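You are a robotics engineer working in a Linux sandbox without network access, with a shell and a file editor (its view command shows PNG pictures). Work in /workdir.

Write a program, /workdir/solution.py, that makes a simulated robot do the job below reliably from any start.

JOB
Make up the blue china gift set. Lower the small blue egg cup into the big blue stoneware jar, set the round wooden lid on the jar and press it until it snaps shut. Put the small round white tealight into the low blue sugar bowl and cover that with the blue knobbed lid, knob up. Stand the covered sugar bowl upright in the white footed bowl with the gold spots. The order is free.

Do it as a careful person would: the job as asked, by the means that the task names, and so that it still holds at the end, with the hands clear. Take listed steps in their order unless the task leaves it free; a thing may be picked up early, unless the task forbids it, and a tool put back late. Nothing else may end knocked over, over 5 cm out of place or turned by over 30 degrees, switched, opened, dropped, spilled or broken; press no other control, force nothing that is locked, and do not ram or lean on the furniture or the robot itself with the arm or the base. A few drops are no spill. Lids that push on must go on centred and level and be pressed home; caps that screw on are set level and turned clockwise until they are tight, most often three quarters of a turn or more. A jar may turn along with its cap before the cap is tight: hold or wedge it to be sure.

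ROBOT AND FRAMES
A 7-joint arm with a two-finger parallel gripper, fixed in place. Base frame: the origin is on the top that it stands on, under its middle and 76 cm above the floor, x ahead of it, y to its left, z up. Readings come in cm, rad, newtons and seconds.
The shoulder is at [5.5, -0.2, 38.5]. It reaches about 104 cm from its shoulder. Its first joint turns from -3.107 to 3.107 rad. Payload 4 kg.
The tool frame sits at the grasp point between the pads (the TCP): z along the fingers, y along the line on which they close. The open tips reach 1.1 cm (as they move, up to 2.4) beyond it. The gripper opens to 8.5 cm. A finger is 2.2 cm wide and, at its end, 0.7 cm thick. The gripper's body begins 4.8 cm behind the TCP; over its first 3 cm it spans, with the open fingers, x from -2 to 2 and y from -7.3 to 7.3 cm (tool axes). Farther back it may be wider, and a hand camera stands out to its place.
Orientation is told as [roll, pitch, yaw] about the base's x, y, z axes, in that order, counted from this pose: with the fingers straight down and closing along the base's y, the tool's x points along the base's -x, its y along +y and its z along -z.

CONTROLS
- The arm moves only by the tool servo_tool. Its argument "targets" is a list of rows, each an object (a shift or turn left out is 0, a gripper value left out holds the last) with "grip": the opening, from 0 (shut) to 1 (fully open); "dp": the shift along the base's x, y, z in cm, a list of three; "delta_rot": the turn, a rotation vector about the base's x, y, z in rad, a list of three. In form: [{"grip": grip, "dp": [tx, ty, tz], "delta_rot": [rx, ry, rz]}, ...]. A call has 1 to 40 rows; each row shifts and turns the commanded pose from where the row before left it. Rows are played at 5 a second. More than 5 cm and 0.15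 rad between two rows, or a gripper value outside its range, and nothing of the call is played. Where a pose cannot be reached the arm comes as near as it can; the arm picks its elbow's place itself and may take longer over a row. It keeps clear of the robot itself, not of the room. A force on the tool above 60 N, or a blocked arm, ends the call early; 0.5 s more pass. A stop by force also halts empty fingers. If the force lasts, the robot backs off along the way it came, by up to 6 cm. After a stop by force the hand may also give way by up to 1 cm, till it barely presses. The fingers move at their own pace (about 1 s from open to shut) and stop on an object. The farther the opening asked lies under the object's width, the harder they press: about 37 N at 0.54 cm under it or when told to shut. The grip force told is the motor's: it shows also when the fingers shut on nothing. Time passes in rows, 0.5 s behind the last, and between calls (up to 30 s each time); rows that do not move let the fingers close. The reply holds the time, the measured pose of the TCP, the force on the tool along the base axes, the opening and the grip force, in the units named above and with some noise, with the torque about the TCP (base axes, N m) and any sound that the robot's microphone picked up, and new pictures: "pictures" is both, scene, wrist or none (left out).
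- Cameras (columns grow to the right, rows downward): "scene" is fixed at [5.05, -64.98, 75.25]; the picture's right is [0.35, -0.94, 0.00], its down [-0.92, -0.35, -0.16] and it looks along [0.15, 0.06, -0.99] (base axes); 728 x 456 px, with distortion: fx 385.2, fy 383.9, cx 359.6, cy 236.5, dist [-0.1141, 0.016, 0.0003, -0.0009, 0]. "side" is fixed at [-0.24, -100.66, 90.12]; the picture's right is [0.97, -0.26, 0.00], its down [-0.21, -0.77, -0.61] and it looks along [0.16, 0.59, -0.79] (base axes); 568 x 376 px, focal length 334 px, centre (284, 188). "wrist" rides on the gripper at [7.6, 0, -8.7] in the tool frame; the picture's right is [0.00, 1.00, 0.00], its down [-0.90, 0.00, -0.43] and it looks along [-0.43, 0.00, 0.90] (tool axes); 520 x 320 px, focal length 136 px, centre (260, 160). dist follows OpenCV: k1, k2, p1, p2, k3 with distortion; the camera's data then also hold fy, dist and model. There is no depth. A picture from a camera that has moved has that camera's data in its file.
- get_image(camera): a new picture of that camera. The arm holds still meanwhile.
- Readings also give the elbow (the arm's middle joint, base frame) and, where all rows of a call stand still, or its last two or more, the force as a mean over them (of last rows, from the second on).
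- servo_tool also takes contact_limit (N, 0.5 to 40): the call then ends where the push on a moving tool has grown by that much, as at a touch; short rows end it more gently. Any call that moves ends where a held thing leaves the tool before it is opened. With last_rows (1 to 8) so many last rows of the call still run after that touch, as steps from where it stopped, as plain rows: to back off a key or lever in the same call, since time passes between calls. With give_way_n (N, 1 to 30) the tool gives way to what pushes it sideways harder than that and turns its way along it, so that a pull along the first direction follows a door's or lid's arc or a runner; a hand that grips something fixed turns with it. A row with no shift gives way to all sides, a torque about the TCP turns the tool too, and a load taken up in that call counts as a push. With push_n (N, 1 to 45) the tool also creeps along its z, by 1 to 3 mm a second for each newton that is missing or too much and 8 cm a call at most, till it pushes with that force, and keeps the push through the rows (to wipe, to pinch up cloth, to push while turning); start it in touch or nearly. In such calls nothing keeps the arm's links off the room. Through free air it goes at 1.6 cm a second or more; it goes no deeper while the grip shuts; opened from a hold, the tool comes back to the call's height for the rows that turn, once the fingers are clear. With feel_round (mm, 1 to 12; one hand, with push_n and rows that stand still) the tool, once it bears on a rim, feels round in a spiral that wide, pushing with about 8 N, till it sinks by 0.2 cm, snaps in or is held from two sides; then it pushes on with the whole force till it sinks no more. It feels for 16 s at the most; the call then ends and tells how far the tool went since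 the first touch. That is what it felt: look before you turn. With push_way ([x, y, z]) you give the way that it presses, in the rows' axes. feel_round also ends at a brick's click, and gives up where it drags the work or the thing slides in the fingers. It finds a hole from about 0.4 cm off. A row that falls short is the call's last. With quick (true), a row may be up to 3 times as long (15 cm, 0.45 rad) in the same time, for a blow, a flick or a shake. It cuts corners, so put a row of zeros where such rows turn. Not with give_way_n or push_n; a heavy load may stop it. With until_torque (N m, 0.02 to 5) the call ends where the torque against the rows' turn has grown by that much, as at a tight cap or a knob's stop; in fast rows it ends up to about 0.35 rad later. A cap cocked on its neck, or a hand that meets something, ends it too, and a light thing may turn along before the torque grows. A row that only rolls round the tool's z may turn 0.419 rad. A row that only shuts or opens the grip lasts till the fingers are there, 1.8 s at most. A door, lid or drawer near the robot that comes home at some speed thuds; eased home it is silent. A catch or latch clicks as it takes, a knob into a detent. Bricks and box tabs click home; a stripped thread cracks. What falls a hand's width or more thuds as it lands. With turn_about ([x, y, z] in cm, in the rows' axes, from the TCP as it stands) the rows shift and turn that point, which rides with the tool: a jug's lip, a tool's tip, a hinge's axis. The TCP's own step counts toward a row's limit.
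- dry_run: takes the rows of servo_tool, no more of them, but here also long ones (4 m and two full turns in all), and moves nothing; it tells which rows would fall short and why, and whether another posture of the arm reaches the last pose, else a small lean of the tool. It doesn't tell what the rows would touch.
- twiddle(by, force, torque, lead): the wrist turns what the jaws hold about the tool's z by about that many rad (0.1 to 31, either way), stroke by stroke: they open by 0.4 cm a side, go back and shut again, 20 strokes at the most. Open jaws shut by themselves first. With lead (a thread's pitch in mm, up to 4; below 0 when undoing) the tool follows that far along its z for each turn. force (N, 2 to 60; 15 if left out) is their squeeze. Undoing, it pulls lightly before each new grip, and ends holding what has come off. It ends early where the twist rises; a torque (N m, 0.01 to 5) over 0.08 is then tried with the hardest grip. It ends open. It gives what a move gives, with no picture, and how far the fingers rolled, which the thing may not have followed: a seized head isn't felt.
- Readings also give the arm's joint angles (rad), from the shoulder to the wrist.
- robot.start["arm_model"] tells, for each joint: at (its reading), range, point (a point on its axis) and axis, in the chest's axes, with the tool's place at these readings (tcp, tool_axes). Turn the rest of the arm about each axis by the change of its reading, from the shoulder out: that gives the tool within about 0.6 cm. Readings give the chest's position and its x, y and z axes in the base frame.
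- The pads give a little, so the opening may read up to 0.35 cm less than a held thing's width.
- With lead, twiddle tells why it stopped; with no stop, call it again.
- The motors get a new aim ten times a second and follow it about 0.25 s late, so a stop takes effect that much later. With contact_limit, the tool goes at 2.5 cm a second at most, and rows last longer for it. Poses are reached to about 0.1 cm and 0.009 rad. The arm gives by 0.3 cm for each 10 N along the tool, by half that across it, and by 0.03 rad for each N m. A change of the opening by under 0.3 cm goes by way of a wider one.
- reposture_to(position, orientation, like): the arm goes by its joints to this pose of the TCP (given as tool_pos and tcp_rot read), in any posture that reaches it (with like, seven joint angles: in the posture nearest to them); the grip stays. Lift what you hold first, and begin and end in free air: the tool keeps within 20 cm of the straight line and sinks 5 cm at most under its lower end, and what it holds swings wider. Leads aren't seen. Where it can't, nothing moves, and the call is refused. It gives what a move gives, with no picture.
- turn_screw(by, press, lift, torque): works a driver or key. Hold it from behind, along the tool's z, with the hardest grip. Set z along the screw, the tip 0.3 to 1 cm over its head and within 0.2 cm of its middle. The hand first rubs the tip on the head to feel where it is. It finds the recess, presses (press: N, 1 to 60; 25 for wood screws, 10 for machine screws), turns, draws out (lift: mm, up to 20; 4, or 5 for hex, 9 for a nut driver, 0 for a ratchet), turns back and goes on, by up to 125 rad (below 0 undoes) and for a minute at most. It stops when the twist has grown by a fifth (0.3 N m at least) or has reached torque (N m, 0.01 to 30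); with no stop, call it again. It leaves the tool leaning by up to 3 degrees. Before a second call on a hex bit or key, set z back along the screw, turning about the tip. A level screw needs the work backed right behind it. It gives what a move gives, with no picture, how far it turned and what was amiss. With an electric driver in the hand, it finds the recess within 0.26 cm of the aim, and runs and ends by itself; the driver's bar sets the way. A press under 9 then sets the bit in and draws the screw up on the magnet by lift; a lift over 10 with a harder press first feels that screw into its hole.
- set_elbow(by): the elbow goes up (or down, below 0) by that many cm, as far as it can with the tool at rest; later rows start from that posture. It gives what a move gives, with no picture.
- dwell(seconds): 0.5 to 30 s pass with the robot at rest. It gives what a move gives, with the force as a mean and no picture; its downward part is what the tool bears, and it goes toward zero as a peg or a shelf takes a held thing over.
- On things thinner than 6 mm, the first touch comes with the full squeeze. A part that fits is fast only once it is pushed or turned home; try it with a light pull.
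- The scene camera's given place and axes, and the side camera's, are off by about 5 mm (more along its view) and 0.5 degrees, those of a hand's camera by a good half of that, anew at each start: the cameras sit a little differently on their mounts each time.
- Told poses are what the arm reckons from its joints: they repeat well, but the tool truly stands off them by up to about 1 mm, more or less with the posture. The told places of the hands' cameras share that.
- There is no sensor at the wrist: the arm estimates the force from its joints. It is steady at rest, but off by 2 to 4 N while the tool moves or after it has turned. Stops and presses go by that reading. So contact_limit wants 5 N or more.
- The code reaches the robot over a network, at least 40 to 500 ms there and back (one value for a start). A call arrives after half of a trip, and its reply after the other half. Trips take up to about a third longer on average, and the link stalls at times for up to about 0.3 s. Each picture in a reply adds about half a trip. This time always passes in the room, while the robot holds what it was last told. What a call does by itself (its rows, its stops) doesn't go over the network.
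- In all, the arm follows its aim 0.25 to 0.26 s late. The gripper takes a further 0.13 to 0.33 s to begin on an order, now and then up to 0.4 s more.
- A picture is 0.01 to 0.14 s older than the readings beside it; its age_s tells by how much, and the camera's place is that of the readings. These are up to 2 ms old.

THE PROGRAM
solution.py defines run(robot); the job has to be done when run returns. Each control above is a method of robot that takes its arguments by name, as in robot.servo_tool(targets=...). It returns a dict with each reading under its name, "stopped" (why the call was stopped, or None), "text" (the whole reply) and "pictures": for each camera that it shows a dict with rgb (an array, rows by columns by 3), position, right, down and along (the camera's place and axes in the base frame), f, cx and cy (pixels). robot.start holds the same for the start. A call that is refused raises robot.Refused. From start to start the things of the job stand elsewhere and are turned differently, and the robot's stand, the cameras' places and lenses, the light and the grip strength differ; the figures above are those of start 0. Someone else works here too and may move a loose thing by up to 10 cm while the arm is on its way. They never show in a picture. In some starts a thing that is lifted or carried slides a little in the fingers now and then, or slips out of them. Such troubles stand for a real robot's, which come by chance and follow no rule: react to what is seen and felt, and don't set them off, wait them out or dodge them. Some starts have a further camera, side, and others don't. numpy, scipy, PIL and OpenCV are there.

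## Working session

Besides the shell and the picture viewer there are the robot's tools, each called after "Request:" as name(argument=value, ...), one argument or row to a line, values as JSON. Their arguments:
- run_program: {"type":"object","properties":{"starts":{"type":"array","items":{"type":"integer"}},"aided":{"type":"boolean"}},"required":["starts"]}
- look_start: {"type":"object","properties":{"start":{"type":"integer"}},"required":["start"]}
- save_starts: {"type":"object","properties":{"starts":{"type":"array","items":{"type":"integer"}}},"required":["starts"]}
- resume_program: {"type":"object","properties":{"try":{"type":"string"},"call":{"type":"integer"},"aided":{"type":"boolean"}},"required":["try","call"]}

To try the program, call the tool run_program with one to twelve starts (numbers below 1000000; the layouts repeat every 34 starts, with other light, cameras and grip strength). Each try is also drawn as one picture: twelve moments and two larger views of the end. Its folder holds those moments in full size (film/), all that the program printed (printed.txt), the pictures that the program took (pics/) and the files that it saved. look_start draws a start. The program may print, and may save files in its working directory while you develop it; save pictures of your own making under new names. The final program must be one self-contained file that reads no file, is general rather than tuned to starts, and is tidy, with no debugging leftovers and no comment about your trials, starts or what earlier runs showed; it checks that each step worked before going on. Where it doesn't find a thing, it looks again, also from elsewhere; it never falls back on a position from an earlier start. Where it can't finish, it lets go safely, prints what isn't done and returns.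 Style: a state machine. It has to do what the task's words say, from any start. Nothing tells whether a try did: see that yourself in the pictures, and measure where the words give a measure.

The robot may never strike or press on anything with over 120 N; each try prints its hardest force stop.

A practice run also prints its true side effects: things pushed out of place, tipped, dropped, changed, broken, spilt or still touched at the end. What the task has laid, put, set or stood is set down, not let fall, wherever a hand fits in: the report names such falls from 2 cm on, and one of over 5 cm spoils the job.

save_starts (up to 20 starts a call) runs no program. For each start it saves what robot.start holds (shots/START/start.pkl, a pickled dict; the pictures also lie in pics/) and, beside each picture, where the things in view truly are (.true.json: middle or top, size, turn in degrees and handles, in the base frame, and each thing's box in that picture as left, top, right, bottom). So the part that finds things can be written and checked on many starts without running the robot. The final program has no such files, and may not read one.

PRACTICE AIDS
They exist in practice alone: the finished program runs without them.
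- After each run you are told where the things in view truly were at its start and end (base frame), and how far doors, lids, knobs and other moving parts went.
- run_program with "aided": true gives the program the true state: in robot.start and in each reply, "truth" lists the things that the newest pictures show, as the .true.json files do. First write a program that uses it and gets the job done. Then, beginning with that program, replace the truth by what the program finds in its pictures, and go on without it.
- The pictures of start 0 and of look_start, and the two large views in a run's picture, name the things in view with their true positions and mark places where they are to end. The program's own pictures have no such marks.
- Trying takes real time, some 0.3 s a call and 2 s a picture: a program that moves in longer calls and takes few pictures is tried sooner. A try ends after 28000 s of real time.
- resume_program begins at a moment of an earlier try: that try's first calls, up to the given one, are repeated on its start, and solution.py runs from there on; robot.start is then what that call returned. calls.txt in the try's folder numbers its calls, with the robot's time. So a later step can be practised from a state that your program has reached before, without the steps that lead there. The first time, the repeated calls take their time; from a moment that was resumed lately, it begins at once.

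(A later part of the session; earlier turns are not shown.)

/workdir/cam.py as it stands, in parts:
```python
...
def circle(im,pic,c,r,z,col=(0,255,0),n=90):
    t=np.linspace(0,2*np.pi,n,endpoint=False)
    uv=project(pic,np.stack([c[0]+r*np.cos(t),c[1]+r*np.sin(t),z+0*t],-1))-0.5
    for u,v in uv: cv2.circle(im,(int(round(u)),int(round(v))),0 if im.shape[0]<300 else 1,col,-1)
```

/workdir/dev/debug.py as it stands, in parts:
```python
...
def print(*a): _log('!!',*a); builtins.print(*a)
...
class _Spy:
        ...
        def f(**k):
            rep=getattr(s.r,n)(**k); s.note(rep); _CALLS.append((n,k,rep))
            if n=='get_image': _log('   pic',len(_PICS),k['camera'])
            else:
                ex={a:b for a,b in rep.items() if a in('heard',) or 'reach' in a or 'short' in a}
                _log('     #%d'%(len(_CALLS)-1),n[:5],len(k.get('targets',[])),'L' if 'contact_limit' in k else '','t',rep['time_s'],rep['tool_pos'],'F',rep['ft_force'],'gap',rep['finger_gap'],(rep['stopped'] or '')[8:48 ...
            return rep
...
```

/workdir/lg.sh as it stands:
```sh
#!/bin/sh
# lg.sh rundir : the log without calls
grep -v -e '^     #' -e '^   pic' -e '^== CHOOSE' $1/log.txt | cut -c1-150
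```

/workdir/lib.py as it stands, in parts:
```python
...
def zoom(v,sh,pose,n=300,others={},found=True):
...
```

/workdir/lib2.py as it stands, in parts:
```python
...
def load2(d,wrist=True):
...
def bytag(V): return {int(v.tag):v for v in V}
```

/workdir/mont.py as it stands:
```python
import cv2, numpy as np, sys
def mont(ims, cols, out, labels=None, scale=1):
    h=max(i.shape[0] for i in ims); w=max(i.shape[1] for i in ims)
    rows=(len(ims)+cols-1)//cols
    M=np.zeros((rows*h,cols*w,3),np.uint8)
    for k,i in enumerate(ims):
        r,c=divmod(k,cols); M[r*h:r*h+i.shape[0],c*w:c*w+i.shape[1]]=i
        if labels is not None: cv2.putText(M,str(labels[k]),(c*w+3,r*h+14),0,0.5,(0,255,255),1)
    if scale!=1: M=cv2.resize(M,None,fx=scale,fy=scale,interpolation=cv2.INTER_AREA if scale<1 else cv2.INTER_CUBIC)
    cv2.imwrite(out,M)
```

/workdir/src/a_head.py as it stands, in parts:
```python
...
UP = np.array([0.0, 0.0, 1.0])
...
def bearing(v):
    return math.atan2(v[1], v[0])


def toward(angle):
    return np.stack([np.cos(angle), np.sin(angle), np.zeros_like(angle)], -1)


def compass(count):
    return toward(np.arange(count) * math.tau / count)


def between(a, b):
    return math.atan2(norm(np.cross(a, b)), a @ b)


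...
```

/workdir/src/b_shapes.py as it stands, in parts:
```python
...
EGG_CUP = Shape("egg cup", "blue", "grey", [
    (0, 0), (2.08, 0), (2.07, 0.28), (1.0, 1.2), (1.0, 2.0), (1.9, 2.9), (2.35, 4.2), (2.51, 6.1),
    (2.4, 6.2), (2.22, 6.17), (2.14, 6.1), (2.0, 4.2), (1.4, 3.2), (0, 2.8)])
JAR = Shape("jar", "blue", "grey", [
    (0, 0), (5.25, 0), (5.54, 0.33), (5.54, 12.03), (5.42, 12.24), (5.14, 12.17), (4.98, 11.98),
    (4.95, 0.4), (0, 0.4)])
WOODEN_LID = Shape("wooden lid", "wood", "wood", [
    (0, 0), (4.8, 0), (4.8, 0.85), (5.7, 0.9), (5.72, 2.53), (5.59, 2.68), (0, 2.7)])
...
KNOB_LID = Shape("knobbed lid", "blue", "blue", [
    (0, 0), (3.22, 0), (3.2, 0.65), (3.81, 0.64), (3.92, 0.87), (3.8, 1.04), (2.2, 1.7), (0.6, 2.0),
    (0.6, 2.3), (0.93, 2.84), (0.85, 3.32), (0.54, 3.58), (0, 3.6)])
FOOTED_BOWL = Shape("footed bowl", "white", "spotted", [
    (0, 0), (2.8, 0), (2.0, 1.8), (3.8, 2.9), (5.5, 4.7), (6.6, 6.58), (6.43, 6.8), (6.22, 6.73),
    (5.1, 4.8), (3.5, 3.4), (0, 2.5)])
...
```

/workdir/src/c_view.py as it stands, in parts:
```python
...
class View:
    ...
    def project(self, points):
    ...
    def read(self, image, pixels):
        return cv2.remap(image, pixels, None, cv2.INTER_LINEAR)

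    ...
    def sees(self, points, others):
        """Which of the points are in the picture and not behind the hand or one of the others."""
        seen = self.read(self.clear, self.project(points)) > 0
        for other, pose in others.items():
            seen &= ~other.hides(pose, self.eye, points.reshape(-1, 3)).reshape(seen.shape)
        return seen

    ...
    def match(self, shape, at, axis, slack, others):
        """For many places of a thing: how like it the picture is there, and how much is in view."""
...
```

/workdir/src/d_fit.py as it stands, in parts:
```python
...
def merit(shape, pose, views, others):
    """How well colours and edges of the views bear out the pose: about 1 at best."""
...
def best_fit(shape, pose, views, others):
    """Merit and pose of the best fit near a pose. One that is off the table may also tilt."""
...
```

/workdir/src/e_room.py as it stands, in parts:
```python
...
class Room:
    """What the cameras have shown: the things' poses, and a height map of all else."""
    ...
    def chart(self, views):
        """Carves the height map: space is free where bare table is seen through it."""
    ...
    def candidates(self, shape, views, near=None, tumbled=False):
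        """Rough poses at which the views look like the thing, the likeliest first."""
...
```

```bash
cd /workdir && ./lg.sh runs/019_start16 | grep -n "wooden" | cut -c1-170 | head -14; echo; ./lg.sh runs/019_start18 | grep "egg cup" | cut -c1-170 | tail -16; echo;  ./lg.sh runs/019_start21 | grep -E "wooden|pinch|!!" | cut -c1-200 | head -24
```

```text
5:   search False wooden lid
80:== FIND wooden lid cpu 54
84: = locate wooden lid
86:   search False wooden lid
88:   search False wooden lid
90:   search False wooden lid
92:   search False wooden lid
93:!! find: the wooden lid is not to be seen
94:== RECOVER wooden lid cpu 88
95:== FIND wooden lid cpu 88
99: = locate wooden lid
101:   search False wooden lid
103:   search False wooden lid
105:   search False wooden lid

   search False merit 0.00 view 0.06 egg cup [43.45  4.49  3.95] tilt 5.2 | err [ 0.05 -0.01  0.45] true tilt 0
   search False merit 0.15 view 1.00 egg cup [43.45  4.49  3.95] tilt 5.2 | err [ 0.05 -0.01  0.45] true tilt 0
   search False merit 0.00 view 0.00 egg cup [43.45  4.49  3.95] tilt 5.2 | err [ 0.05 -0.01  0.45] true tilt 0
   search False merit 0.16 view 1.00 egg cup [43.45  4.49  3.95] tilt 5.2 | err [ 0.05 -0.01  0.45] true tilt 0
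!! check: the egg cup is not to be seen
== RECOVER egg cup cpu 156
== FIND egg cup cpu 156
 = locate egg cup
   search False egg cup
   search False egg cup
   search False egg cup
   search False egg cup
!! find: the egg cup is not to be seen
== RECOVER egg cup cpu 267
== FINISH egg cup cpu 267
!! Not done: the egg cup is not in the jar; the wooden lid is not pressed shut on the jar.

   search True merit 0.72 view 1.00 wooden lid [ 38.95 -10.68   1.35] tilt 0.0 | err [ 0.05 -0.08 -0.05] true tilt 0
   follow_up unseen ['egg cup', 'wooden lid', 'knobbed lid'] stale []
   follow_up unseen ['wooden lid'] stale []
   follow_up unseen ['wooden lid', 'footed bowl'] stale []
== SLIDE wooden lid cpu 25
   confirm True merit 1.01 view 1.00 wooden lid [ 38.94 -10.65   1.35] tilt 0.0 | err [ 0.04 -0.05 -0.05] true tilt 0
   pinch Pinch(spot=array([  5.57, -24.87,   0.  ]), ahead=array([ 0.99, -0.11, -0.  ]), hand=-1.0, joints=array([-2.4 ,  1.45,  0.26,  1.76, -0.85,  
   missing False merit 0.63 view 0.88 wooden lid [ 38.94 -10.65   1.35] tilt 0.0 | err [ 0.04 -0.05 -0.05] true tilt 0
== SLIDE wooden lid cpu 26
   follow_up unseen ['jar', 'wooden lid', 'footed bowl'] stale ['wooden lid']
   confirm False merit 0.02 view 1.00 wooden lid [  5.57 -24.87   1.35] tilt 0.0 | err [-4.63 -2.07 -0.05] true tilt 0
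 = locate wooden lid
   search False merit 0.00 view 1.00 wooden lid [  5.57 -24.87   1.35] tilt 0.0 | err [-4.63 -2.07 -0.05] true tilt 0
!! slide: the arm did not get where it was sent
== RECOVER wooden lid cpu 34
 = locate wooden lid
   search False merit 0.00 view 1.00 wooden lid [  5.57 -24.87   1.35] tilt 0.0 | err [-4.63 -2.07 -0.05] true tilt 0
   search False merit 0.00 view 0.00 wooden lid [  5.57 -24.87   1.35] tilt 0.0 | err [-4.63 -2.07 -0.05] true tilt 0
   search False merit 0.00 view 1.00 wooden lid [  5.57 -24.87   1.35] tilt 0.0 | err [-4.63 -2.07 -0.05] true tilt 0
   search False merit 0.00 view 1.00 wooden lid [  5.57 -24.87   1.35] tilt 0.0 | err [-4.63 -2.07 -0.05] true tilt 0
   search False merit 0.00 view 0.00 wooden lid [  5.57 -24.87   1.35] tilt 0.0 | err [-4.63 -2.07 -0.05] true tilt 0
!! recover: the wooden lid is not to be seen
== RECOVER wooden lid cpu 78
== FIND wooden lid cpu 78
```

```bash
cd /workdir && cat show.py lib2.py t8.py | cut -c1-220; python show.py runs/019_start16 2 3 4 5; cp v/a.png v/b.png; grep -n "== CHECK egg" -A12 runs/019_start18/log.txt | grep -E "pic|confirm" | head -6
```

```text
import sys,pickle,glob
from mont import *
d=sys.argv[1] if len(sys.argv)>1 and sys.argv[1]!='-' else sorted(glob.glob('runs/*'))[-1]
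L=pickle.load(open(d+'/log.pkl','rb'))
idx=[int(i) for i in sys.argv[2:]] or range(len(L))
mont([cv2.resize(L[i][2]['rgb'][:,:,::-1],(520,330)) for i in idx],3,'v/a.png',[f'{i} {L[i][0]}' for i in idx])
from lib import *
def load2(d,wrist=True):
    out=[]; m=pickle.load(open(d+'/mount.pkl','rb'))
    for tag,cam,pic,p,R,tr,gap in pickle.load(open(d+'/log.pkl','rb')):
        if wrist and cam!='wrist': continue
        v=mkview(cam,pic,p,R,gap); v.tag,v.cam=tag,cam; v.T={}; v.tilt={}
        if cam=='wrist': v.mount(m)
        for t in tr or []:
            sh=TN[t['name']]; h=t['size'][2]; z=t['centre'][2]-h/2
            v.T[sh]=Pose(np.array([*t['centre'][:2],z if z>.12 else 0]),UP); v.tilt[sh]=t['tilt']
        out.append(v)
    return out
def bytag(V): return {int(v.tag):v for v in V}
from lib2 import *
import re,sys
ims=[];labs=[]
pat=sys.argv[2]; thr=float(sys.argv[3])
NM={s.name:s for s in THINGS}
for d in sorted(glob.glob(sys.argv[1])):
    V=None; last=None
    for l in open(d+'/log.txt'):
        m=re.match(r'   pic (\d+) wrist',l)
        if m: last=int(m.group(1))
        m=re.match(r'   (confirm|missing) \w+ merit (\S+) view \S+ ([a-z ]+) \[',l)
        if m and re.search(pat,m.group(3)) and float(m.group(2))<thr:
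            V=V or bytag(load2(d)); v=V[last]; sh=NM[m.group(3)]
            o={k:p for k,p in v.T.items() if k is not sh}; s,pose=best_fit(sh,v.T[sh],[v],o)
            ims.append(zoom(v,sh,pose,250,o)); labs.append('%s %d %.2f L%.2f'%(d[14:],last,s,v.match(sh,pose.at[None],pose.axis,.35,o)[0][0]))
mont(ims[:18],6,'v/a.png',labs[:18])
181-   pic 47 wrist
183-   pic 48 wrist
185-   pic 49 wrist
187-   confirm True merit 0.92 view 1.00 jar [44.39  2.83  6.12] tilt 0.0 | err [-0.01  0.13  0.02] true tilt 0
188-   confirm False merit 0.10 view 1.00 egg cup [43.45  4.49  3.95] tilt 5.2 | err [ 0.05 -0.01  0.45] true tilt 0
```

View /workdir/v/b.png

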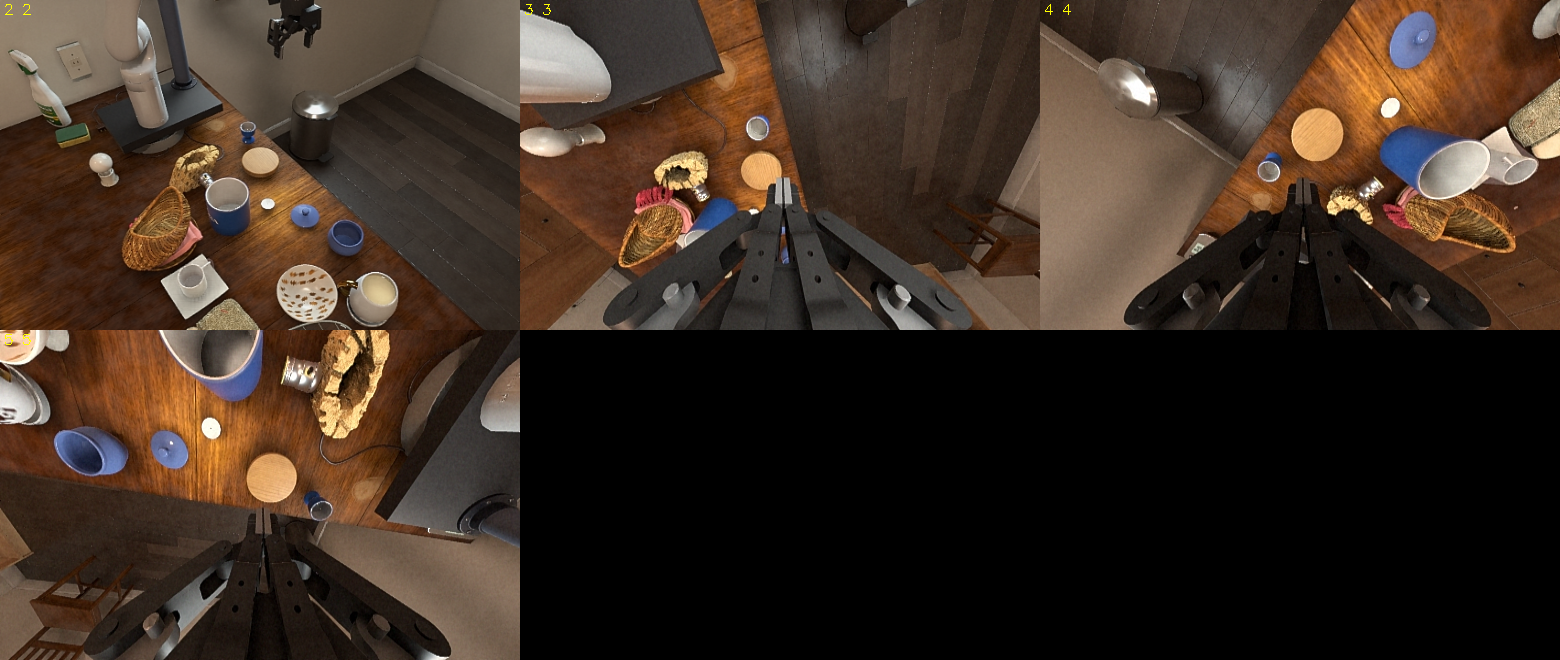

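```bash
cd /workdir && ls shots | wc -l; cat lib.py data.py | cut -c1-200; cat > t10.py <<'EOF'
from lib2 import *
import sys
def feat(c):
    c=np.median(np.array(c,float).reshape(-1,3),0)+8; return np.array([np.log(c[0]/c[2]),np.log(c[0]/c[1]),c[1]])
def f3(x): return '%5.2f %5.2f %3.0f'%tuple(x)
for d in sorted(sum([glob.glob(a) for a in sys.argv[1:]],[])):
    V=load2(d)[1:9]; o={k:[] for k in('lid','near','rim','blue','tab')}
    for v in V:
        def add(k,P):
            s=v.sees(P[None],{a:b for a,b in v.T.items()})[0]
            o[k]+=list(v.read(v.rgb,v.project(P[None]))[0][s])
        if WOODEN_LID in v.T:
            a=v.T[WOODEN_LID].at; add('lid',a+3*UP+compass(20)*3.5); add('near',a+compass(20)*8.5)
        if JAR in v.T: add('rim',v.T[JAR].at+11*UP+compass(30)*4.8)
        if KNOB_LID in v.T: add('blue',v.T[KNOB_LID].at+1.9*UP+compass(20)*2.5)
        o['tab']+=list(v.rgb[(v.classes['table']>200)&(v.clear>0)][::50])
    print(d[14:].ljust(3),' | '.join(k+' '+f3(feat(c)) for k,c in o.items()))
EOF
python t10.py 'runs/018_*' 'runs/019_*'; python show.py runs/019_start18 46 47 48
```

```text
40
import glob,pickle,time
for f in sorted(glob.glob('/workdir/src/[a-e]_*.py')): exec(compile(open(f).read(),f,'exec'))
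from mont import mont
TN={'blue egg cup':EGG_CUP,'stoneware jar':JAR,'lid':WOODEN_LID,'tealight':TEALIGHT,'sugar bowl':SUGAR_BOWL,'sugar bowl lid':KNOB_LID,'footed bowl':FOOTED_BOWL}
def rot_of(rpy): return Rotation.from_euler('xyz', rpy).as_matrix() @ TOOL_DOWN
def mkview(cam,pic,p,R,gap):
    v=View(pic,(p,R) if cam=='wrist' else None)
    if cam=='wrist':
        for h in hand_hulls(gap): v.cover(p+h@R.T)
    return v
def load(d):
    out=[];T={}
    for tag,cam,pic,p,R,tr,gap in pickle.load(open(d+'/log.pkl','rb')):
        T=dict(T)
        for t in tr or []:
            if t['name'] in TN: T[TN[t['name']]]=Pose(np.array([*t['centre'][:2],t['foot_top_z'][0]]),UP)
        v=mkview(cam,pic,p,R,gap); v.tag,v.T,v.cam=tag,T,cam; out.append(v)
    return out
def zoom(v,sh,pose,n=300,others={},found=True):
    c=sh.middle(pose); a=unit(c-v.eye); D=norm(c-v.eye); half=sh.bound*1.12
    r=unit(np.cross(a,UP+1e-3)); d=np.cross(a,r); s=(np.arange(n)+.5-n/2)*2*half/n
    im=cv2.remap(np.ascontiguousarray(v.rgb[:,:,::-1]),v.project(c+s[None,:,None]*r+s[:,None,None]*d),None,cv2.INTER_CUBIC)
    def dot(P,col):
        q=P-v.eye; uv=np.stack([q@r,q@d],-1)/(q@a)[:,None]*D*n/2/half+n/2-.5
        for x,y in np.rint(uv).astype(int):
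            if 0<=x<n-1 and 0<=y<n-1: im[y:y+2,x:x+2]=col
    if found:
        P,N,m=v.contours(sh,pose,0.3,others); dot(P+N*(m/(N*N).sum(1))[:,None],(0,0,255))
    dot(sh.outline(pose,v.eye)[0],(0,255,0))
    return im
import pickle, json, glob, numpy as np
N=['blue egg cup','stoneware jar','lid','tealight','sugar bowl','sugar bowl lid','footed bowl']
def shot(s):
    d=pickle.load(open(f'shots/{s}/start.pkl','rb')); T={}
    for c in d['pictures']:
        for th in json.load(open(f'shots/{s}/pics/000_{c}.true.json'))['things']:
            if th['name'] in N: T[th['name']]=np.array([*th['centre'][:2],0])
    f=T['footed bowl']; a=round((np.arctan2(f[1],f[0]))/(np.pi/4))*np.pi/4
    Z=np.array([[np.cos(a),-np.sin(a),0],[np.sin(a),np.cos(a),0],[0,0,1]])
    T.setdefault('lid',Z@[35,20,0])
    return d,T,Z
10  lid  0.41  0.11 232 | near  0.99  0.44 104 | rim  0.11  0.05 227 | blue -0.41 -0.14 184 | tab  0.94  0.46  83
11  lid  0.41  0.09 215 | near  0.91  0.39 100 | rim  0.03 -0.00 207 | blue -0.53 -0.21 168 | tab  0.90  0.44  77
12  lid  0.36  0.05 251 | near  1.01  0.45 119 | rim  0.00  0.00 262 | blue -0.41 -0.15 199 | tab  0.93  0.47  92
2   lid  0.53  0.17 210 | near  0.98  0.44 100 | rim  0.10  0.04 212 | blue -0.50 -0.17 160 | tab  0.96  0.47  80
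4   lid  0.34  0.03 240 | near  0.92  0.38 112 | rim  0.04 -0.02 221 | blue -0.49 -0.19 183 | tab  0.87  0.42  85
5   lid  0.62  0.21 164 | near  0.98  0.41  74 | rim  0.10  0.03 157 | blue -0.48 -0.17 120 | tab  0.93  0.45  55
6   lid  0.33  0.06 236 | near  0.93  0.38 115 | rim -0.01 -0.01 239 | blue -0.48 -0.17 171 | tab  0.90  0.43  85
7   lid  0.44  0.07 245 | near  1.10  0.47 112 | rim  0.04  0.01 259 | blue -0.40 -0.14 193 | tab  1.02  0.48  94
8   lid  0.43  0.11 216 | near  0.94  0.38 105 | rim  0.04  0.02 214 | blue -0.55 -0.21 165 | tab  0.88  0.42  79
9   lid  0.51  0.15 222 | near  1.01  0.46  99 | rim  0.12  0.05 201 | blue -0.48 -0.17 176 | tab  0.96  0.47  81
13  lid  0.46  0.12 232 | near  1.00  0.44 108 | rim  0.15  0.07 222 | blue -0.43 -0.13 178 | tab  0.94  0.47  85
14  lid  0.52  0.16 221 | near  0.99  0.44 104 | rim  0.14  0.05 224 | blue -0.50 -0.18 170 | tab  0.96  0.47  80
15  lid  0.41  0.09 241 | near  0.97  0.40 112 | rim  0.09  0.02 232 | blue -0.45 -0.17 191 | tab  0.89  0.44  85
16  lid  0.70  0.27 178 | near  1.05  0.49  77 | rim  0.25  0.13 176 | blue -0.39 -0.11 132 | tab  1.05  0.52  61
17  lid  0.36  0.08 234 | near  0.91  0.35 114 | rim  0.05  0.00 231 | blue -0.53 -0.21 180 | tab  0.84  0.42  76
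18  lid  0.47  0.12 212 | near  0.93  0.41  93 | rim  0.11  0.03 201 | blue -0.49 -0.17 149 | tab  0.91  0.46  69
19  lid  0.62  0.21 160 | near  0.98  0.44  73 | rim  0.10  0.06 156 | blue -0.54 -0.18 114 | tab  0.95  0.47  53
20  lid  0.33  0.03 254 | near  1.04  0.45 119 | rim  0.14  0.05 246 | blue -0.38 -0.12 193 | tab  0.96  0.48  90
21  lid  0.56  0.17 222 | near  1.08  0.50 106 | rim  0.20  0.09 210 | blue -0.36 -0.09 172 | tab  1.06  0.53  81
22  lid  0.46  0.12 231 | near  0.97  0.41 111 | rim  0.11  0.04 217 | blue -0.47 -0.18 180 | tab  0.92  0.45  80
```

View /workdir/v/a.png

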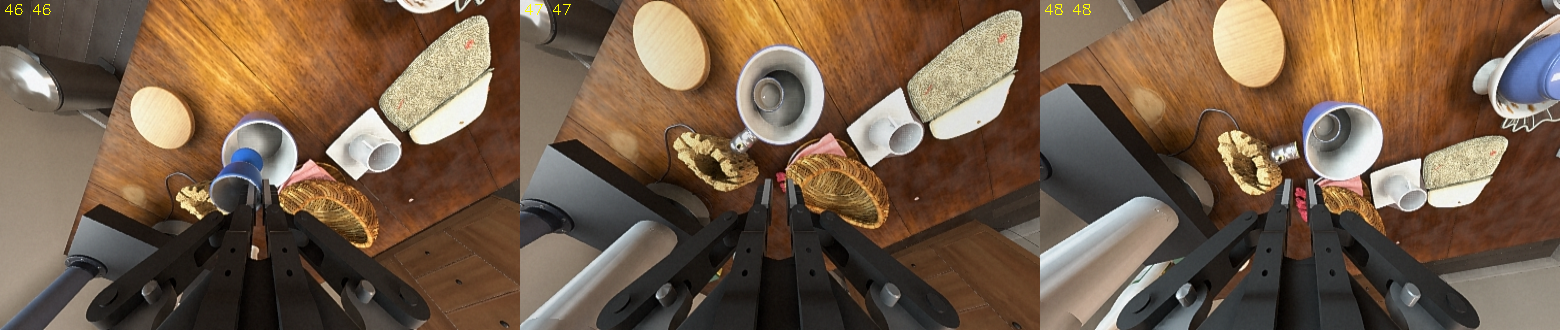

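```bash
cd /workdir && cat > t11.py <<'EOF'
from lib2 import *
np.set_printoptions(precision=2,suppress=True)
V=load2('runs/019_start16'); S=V[1:9]
P=[v.T[WOODEN_LID] for v in S if WOODEN_LID in v.T][0]
print([ '%.2f/%.2f'%(v.match(WOODEN_LID,P.at[None],UP,.35,{})[0][0],merit(WOODEN_LID,P,[v],{})) for v in S], best_fit(WOODEN_LID,P,S,{}))
print([(round(s,2),p.at) for s,p in Room().candidates(WOODEN_LID,S)])
ims=[cv2.cvtColor(v.classes['wood'],cv2.COLOR_GRAY2BGR) for v in S[:3]]
W=bytag(load2('runs/019_start18'))
for k in (47,48,49):
    v=W[k]; o={JAR:v.T[JAR]}; ims.append(cv2.resize(zoom(v,EGG_CUP,v.T[EGG_CUP],320,o),(520,320))); print(v.match(EGG_CUP,v.T[EGG_CUP].at[None],UP,.35,o))
mont(ims,3,'v/a.png',['']*6)
EOF
python t11.py
```

```text
['0.29/0.20', '0.26/0.22', '0.56/0.37', '0.52/0.28', '0.34/0.11', '0.23/0.05', '0.12/0.08', '0.00/0.00'] (np.float64(0.29277188824994826), Pose(at=array([35.14, 19.95, -0.  ]), axis=array([0., 0., 1.])))
[(np.float64(0.4), array([ 72., -22.,   0.])), (np.float64(0.39), array([ 76., -15.,   0.])), (np.float64(0.37), array([35., 20.,  0.])), (np.float64(0.35), array([ 71., -15.,   0.])), (np.float64(0.27), array([ 58., -16.,   0.]))]
(array([0.51]), array([1.]))
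(array([0.63]), array([0.63]))
(array([0.58]), array([1.]))
```

View /workdir/v/a.png

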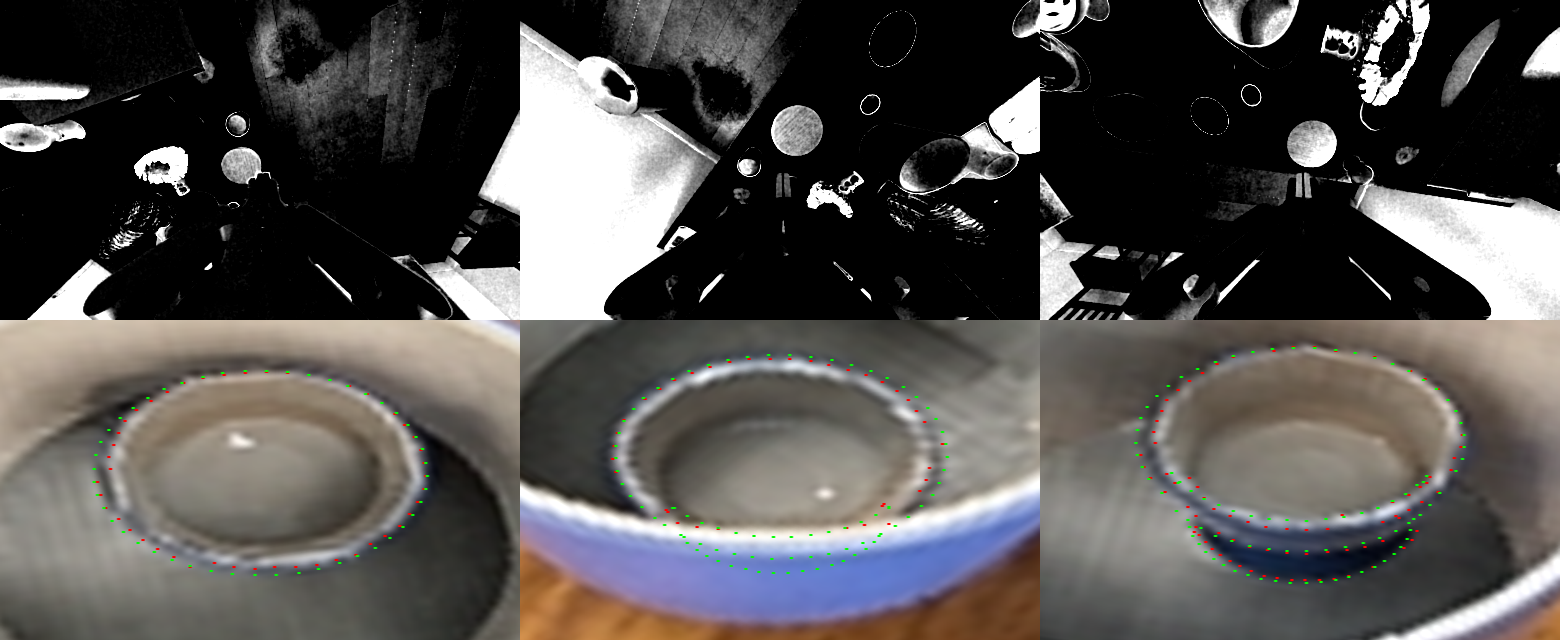

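```bash
cd /workdir && cat > t12.py <<'EOF'
from lib2 import *
import sys
from multiprocessing import Pool
np.set_printoptions(precision=2,suppress=True)
def survey_views(d):
    import re
    L=open(d+'/log.txt').read().split('== CHOOSE')[0]; n=int(re.findall(r'   pic (\d+)',L)[-1])+1
    V=load2(d,False)[:n]; nf=len({v.cam for v in V})
    return V[:nf]+V[-8-(nf-1):]
def one(d):
    V=survey_views(d); r=Room()
    for v in V: r.poses.update(v.T)
    keep={}; f=r.find_edge
    def g(bare,views): keep['bare']=bare; f(bare,views)
    r.find_edge=g; r.chart(V)
    fb=r.poses[FOOTED_BOWL].at; a=round(bearing(fb)/(np.pi/4))*np.pi/4; out=toward(a+np.pi/2)
    im=np.zeros((231,231,3),np.uint8); im[...,2]=r.clutter*14; im[...,1]=keep['bare']*160; im[...,0]=r.table*120
    for s,p in r.poses.items(): cv2.circle(im,(int(p.at[1])+115,int(p.at[0])+115),int(s.radius),(255,255,255),1)
    hue=[]
    for v in V:
        c=np.median(v.rgb[(v.classes['table']>200)&(v.clear>0)],0)+8.; hue.append((v.cam[:2],np.log(c[0]/c[2]),np.log(c[0]/c[1])))
    w=np.array([h[1:] for h in hue if h[0]=='wr'])
    return d,im,'%s edge %.1f %.1fdeg hue sd %s'%(d[14:],r.edge[0]@out-30,np.degrees(between(out,r.edge[1])),w.std(0))
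if __name__=='__main__':
    R=Pool(8).map(one,sorted(sum([glob.glob(a) for a in sys.argv[1:]],[])))
    print('; '.join(r[2] for r in R))
    mont([r[1] for r in R][-14:],7,'v/a.png',[r[0][14:] for r in R][-14:])
EOF
python t12.py 'runs/018_*' 'runs/019_*'
```

```text
10 edge -0.2 0.1deg hue sd [0.04 0.02]; 11 edge -0.2 0.1deg hue sd [0.04 0.02]; 12 edge -0.0 0.0deg hue sd [0.05 0.01]; 2 edge -0.0 0.1deg hue sd [0.05 0.01]; 4 edge -0.0 0.1deg hue sd [0.06 0.01]; 5 edge -0.0 0.1deg hue sd [0.06 0.01]; 6 edge -0.1 0.1deg hue sd [0.05 0.01]; 7 edge -0.0 0.2deg hue sd [0.08 0.03]; 8 edge -0.0 0.1deg hue sd [0.06 0.01]; 9 edge -0.2 0.1deg hue sd [0.06 0.01]; 13 edge -0.1 0.0deg hue sd [0.07 0.02]; 14 edge -0.1 0.1deg hue sd [0.05 0.01]; 15 edge -0.1 0.2deg hue sd [0.06 0.02]; 16 edge -20.4 96.5deg hue sd [0.05 0.02]; 17 edge -0.2 0.2deg hue sd [0.05 0.01]; 18 edge -0.0 0.2deg hue sd [0.05 0.01]; 19 edge -0.2 0.2deg hue sd [0.04 0.01]; 20 edge -0.1 0.2deg hue sd [0.05 0.02]; 21 edge 1.3 66.2deg hue sd [0.05 0.01]; 22 edge -0.0 0.2deg hue sd [0.05 0.02]
```

View /workdir/v/a.png

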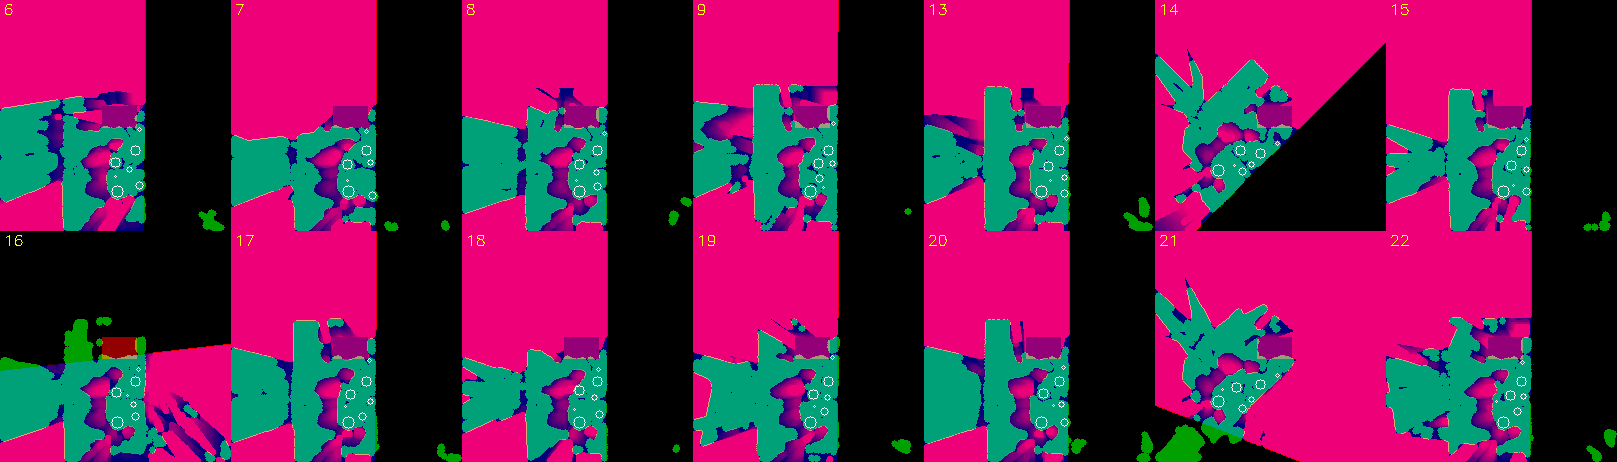

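```bash
cd /workdir && cat > t13.py <<'EOF'
from lib2 import *
from t12 import survey_views
np.set_printoptions(precision=2,suppress=True)
A={}
for d in sorted(glob.glob('runs/01[89]_*')):
    V=survey_views(d)
    for cam in ('scene','side','wrist'):
        W=[v for v in V if v.cam==cam][-8 if cam=='wrist' else -1:]
        if not W: continue
        T={}
        for v in V: T.update(v.T)
        f=lambda c:[np.log(c[0]/c[2]),np.log(c[0]/c[1]),np.log(c[1])]
        t=np.median(np.vstack([v.rgb[(v.classes['table']>200)&(v.clear>0)] for v in W]),0)+8.
        r=np.median(np.vstack([v.read(v.rgb,v.project((T[KNOB_LID].at+1.9*UP+compass(20)*2.5)[None]))[0] for v in W[-4:]]),0)+8.
        A.setdefault(cam,[]).append(f(t)+f(r))
for c,a in A.items():
    a=np.array(a); print(c,len(a),'table',a[:,:3].mean(0),a[:,:3].std(0),'blue',np.median(a[:,3:],0),a[:,3:].std(0),'resid',(a[:,3:]-a[:,:3]).std(0))
EOF
python t13.py
```

```text
scene 20 table [0.93 0.45 4.08] [0.05 0.03 0.16] blue [-0.5  -0.17  4.92] [0.25 0.1  0.27] resid [0.24 0.09 0.22]
side 20 table [0.97 0.48 4.01] [0.05 0.03 0.15] blue [-0.48 -0.16  4.94] [0.21 0.09 0.25] resid [0.23 0.1  0.25]
wrist 20 table [0.94 0.46 4.36] [0.05 0.03 0.15] blue [-0.45 -0.17  5.18] [0.06 0.03 0.16] resid [0.04 0.02 0.04]
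```

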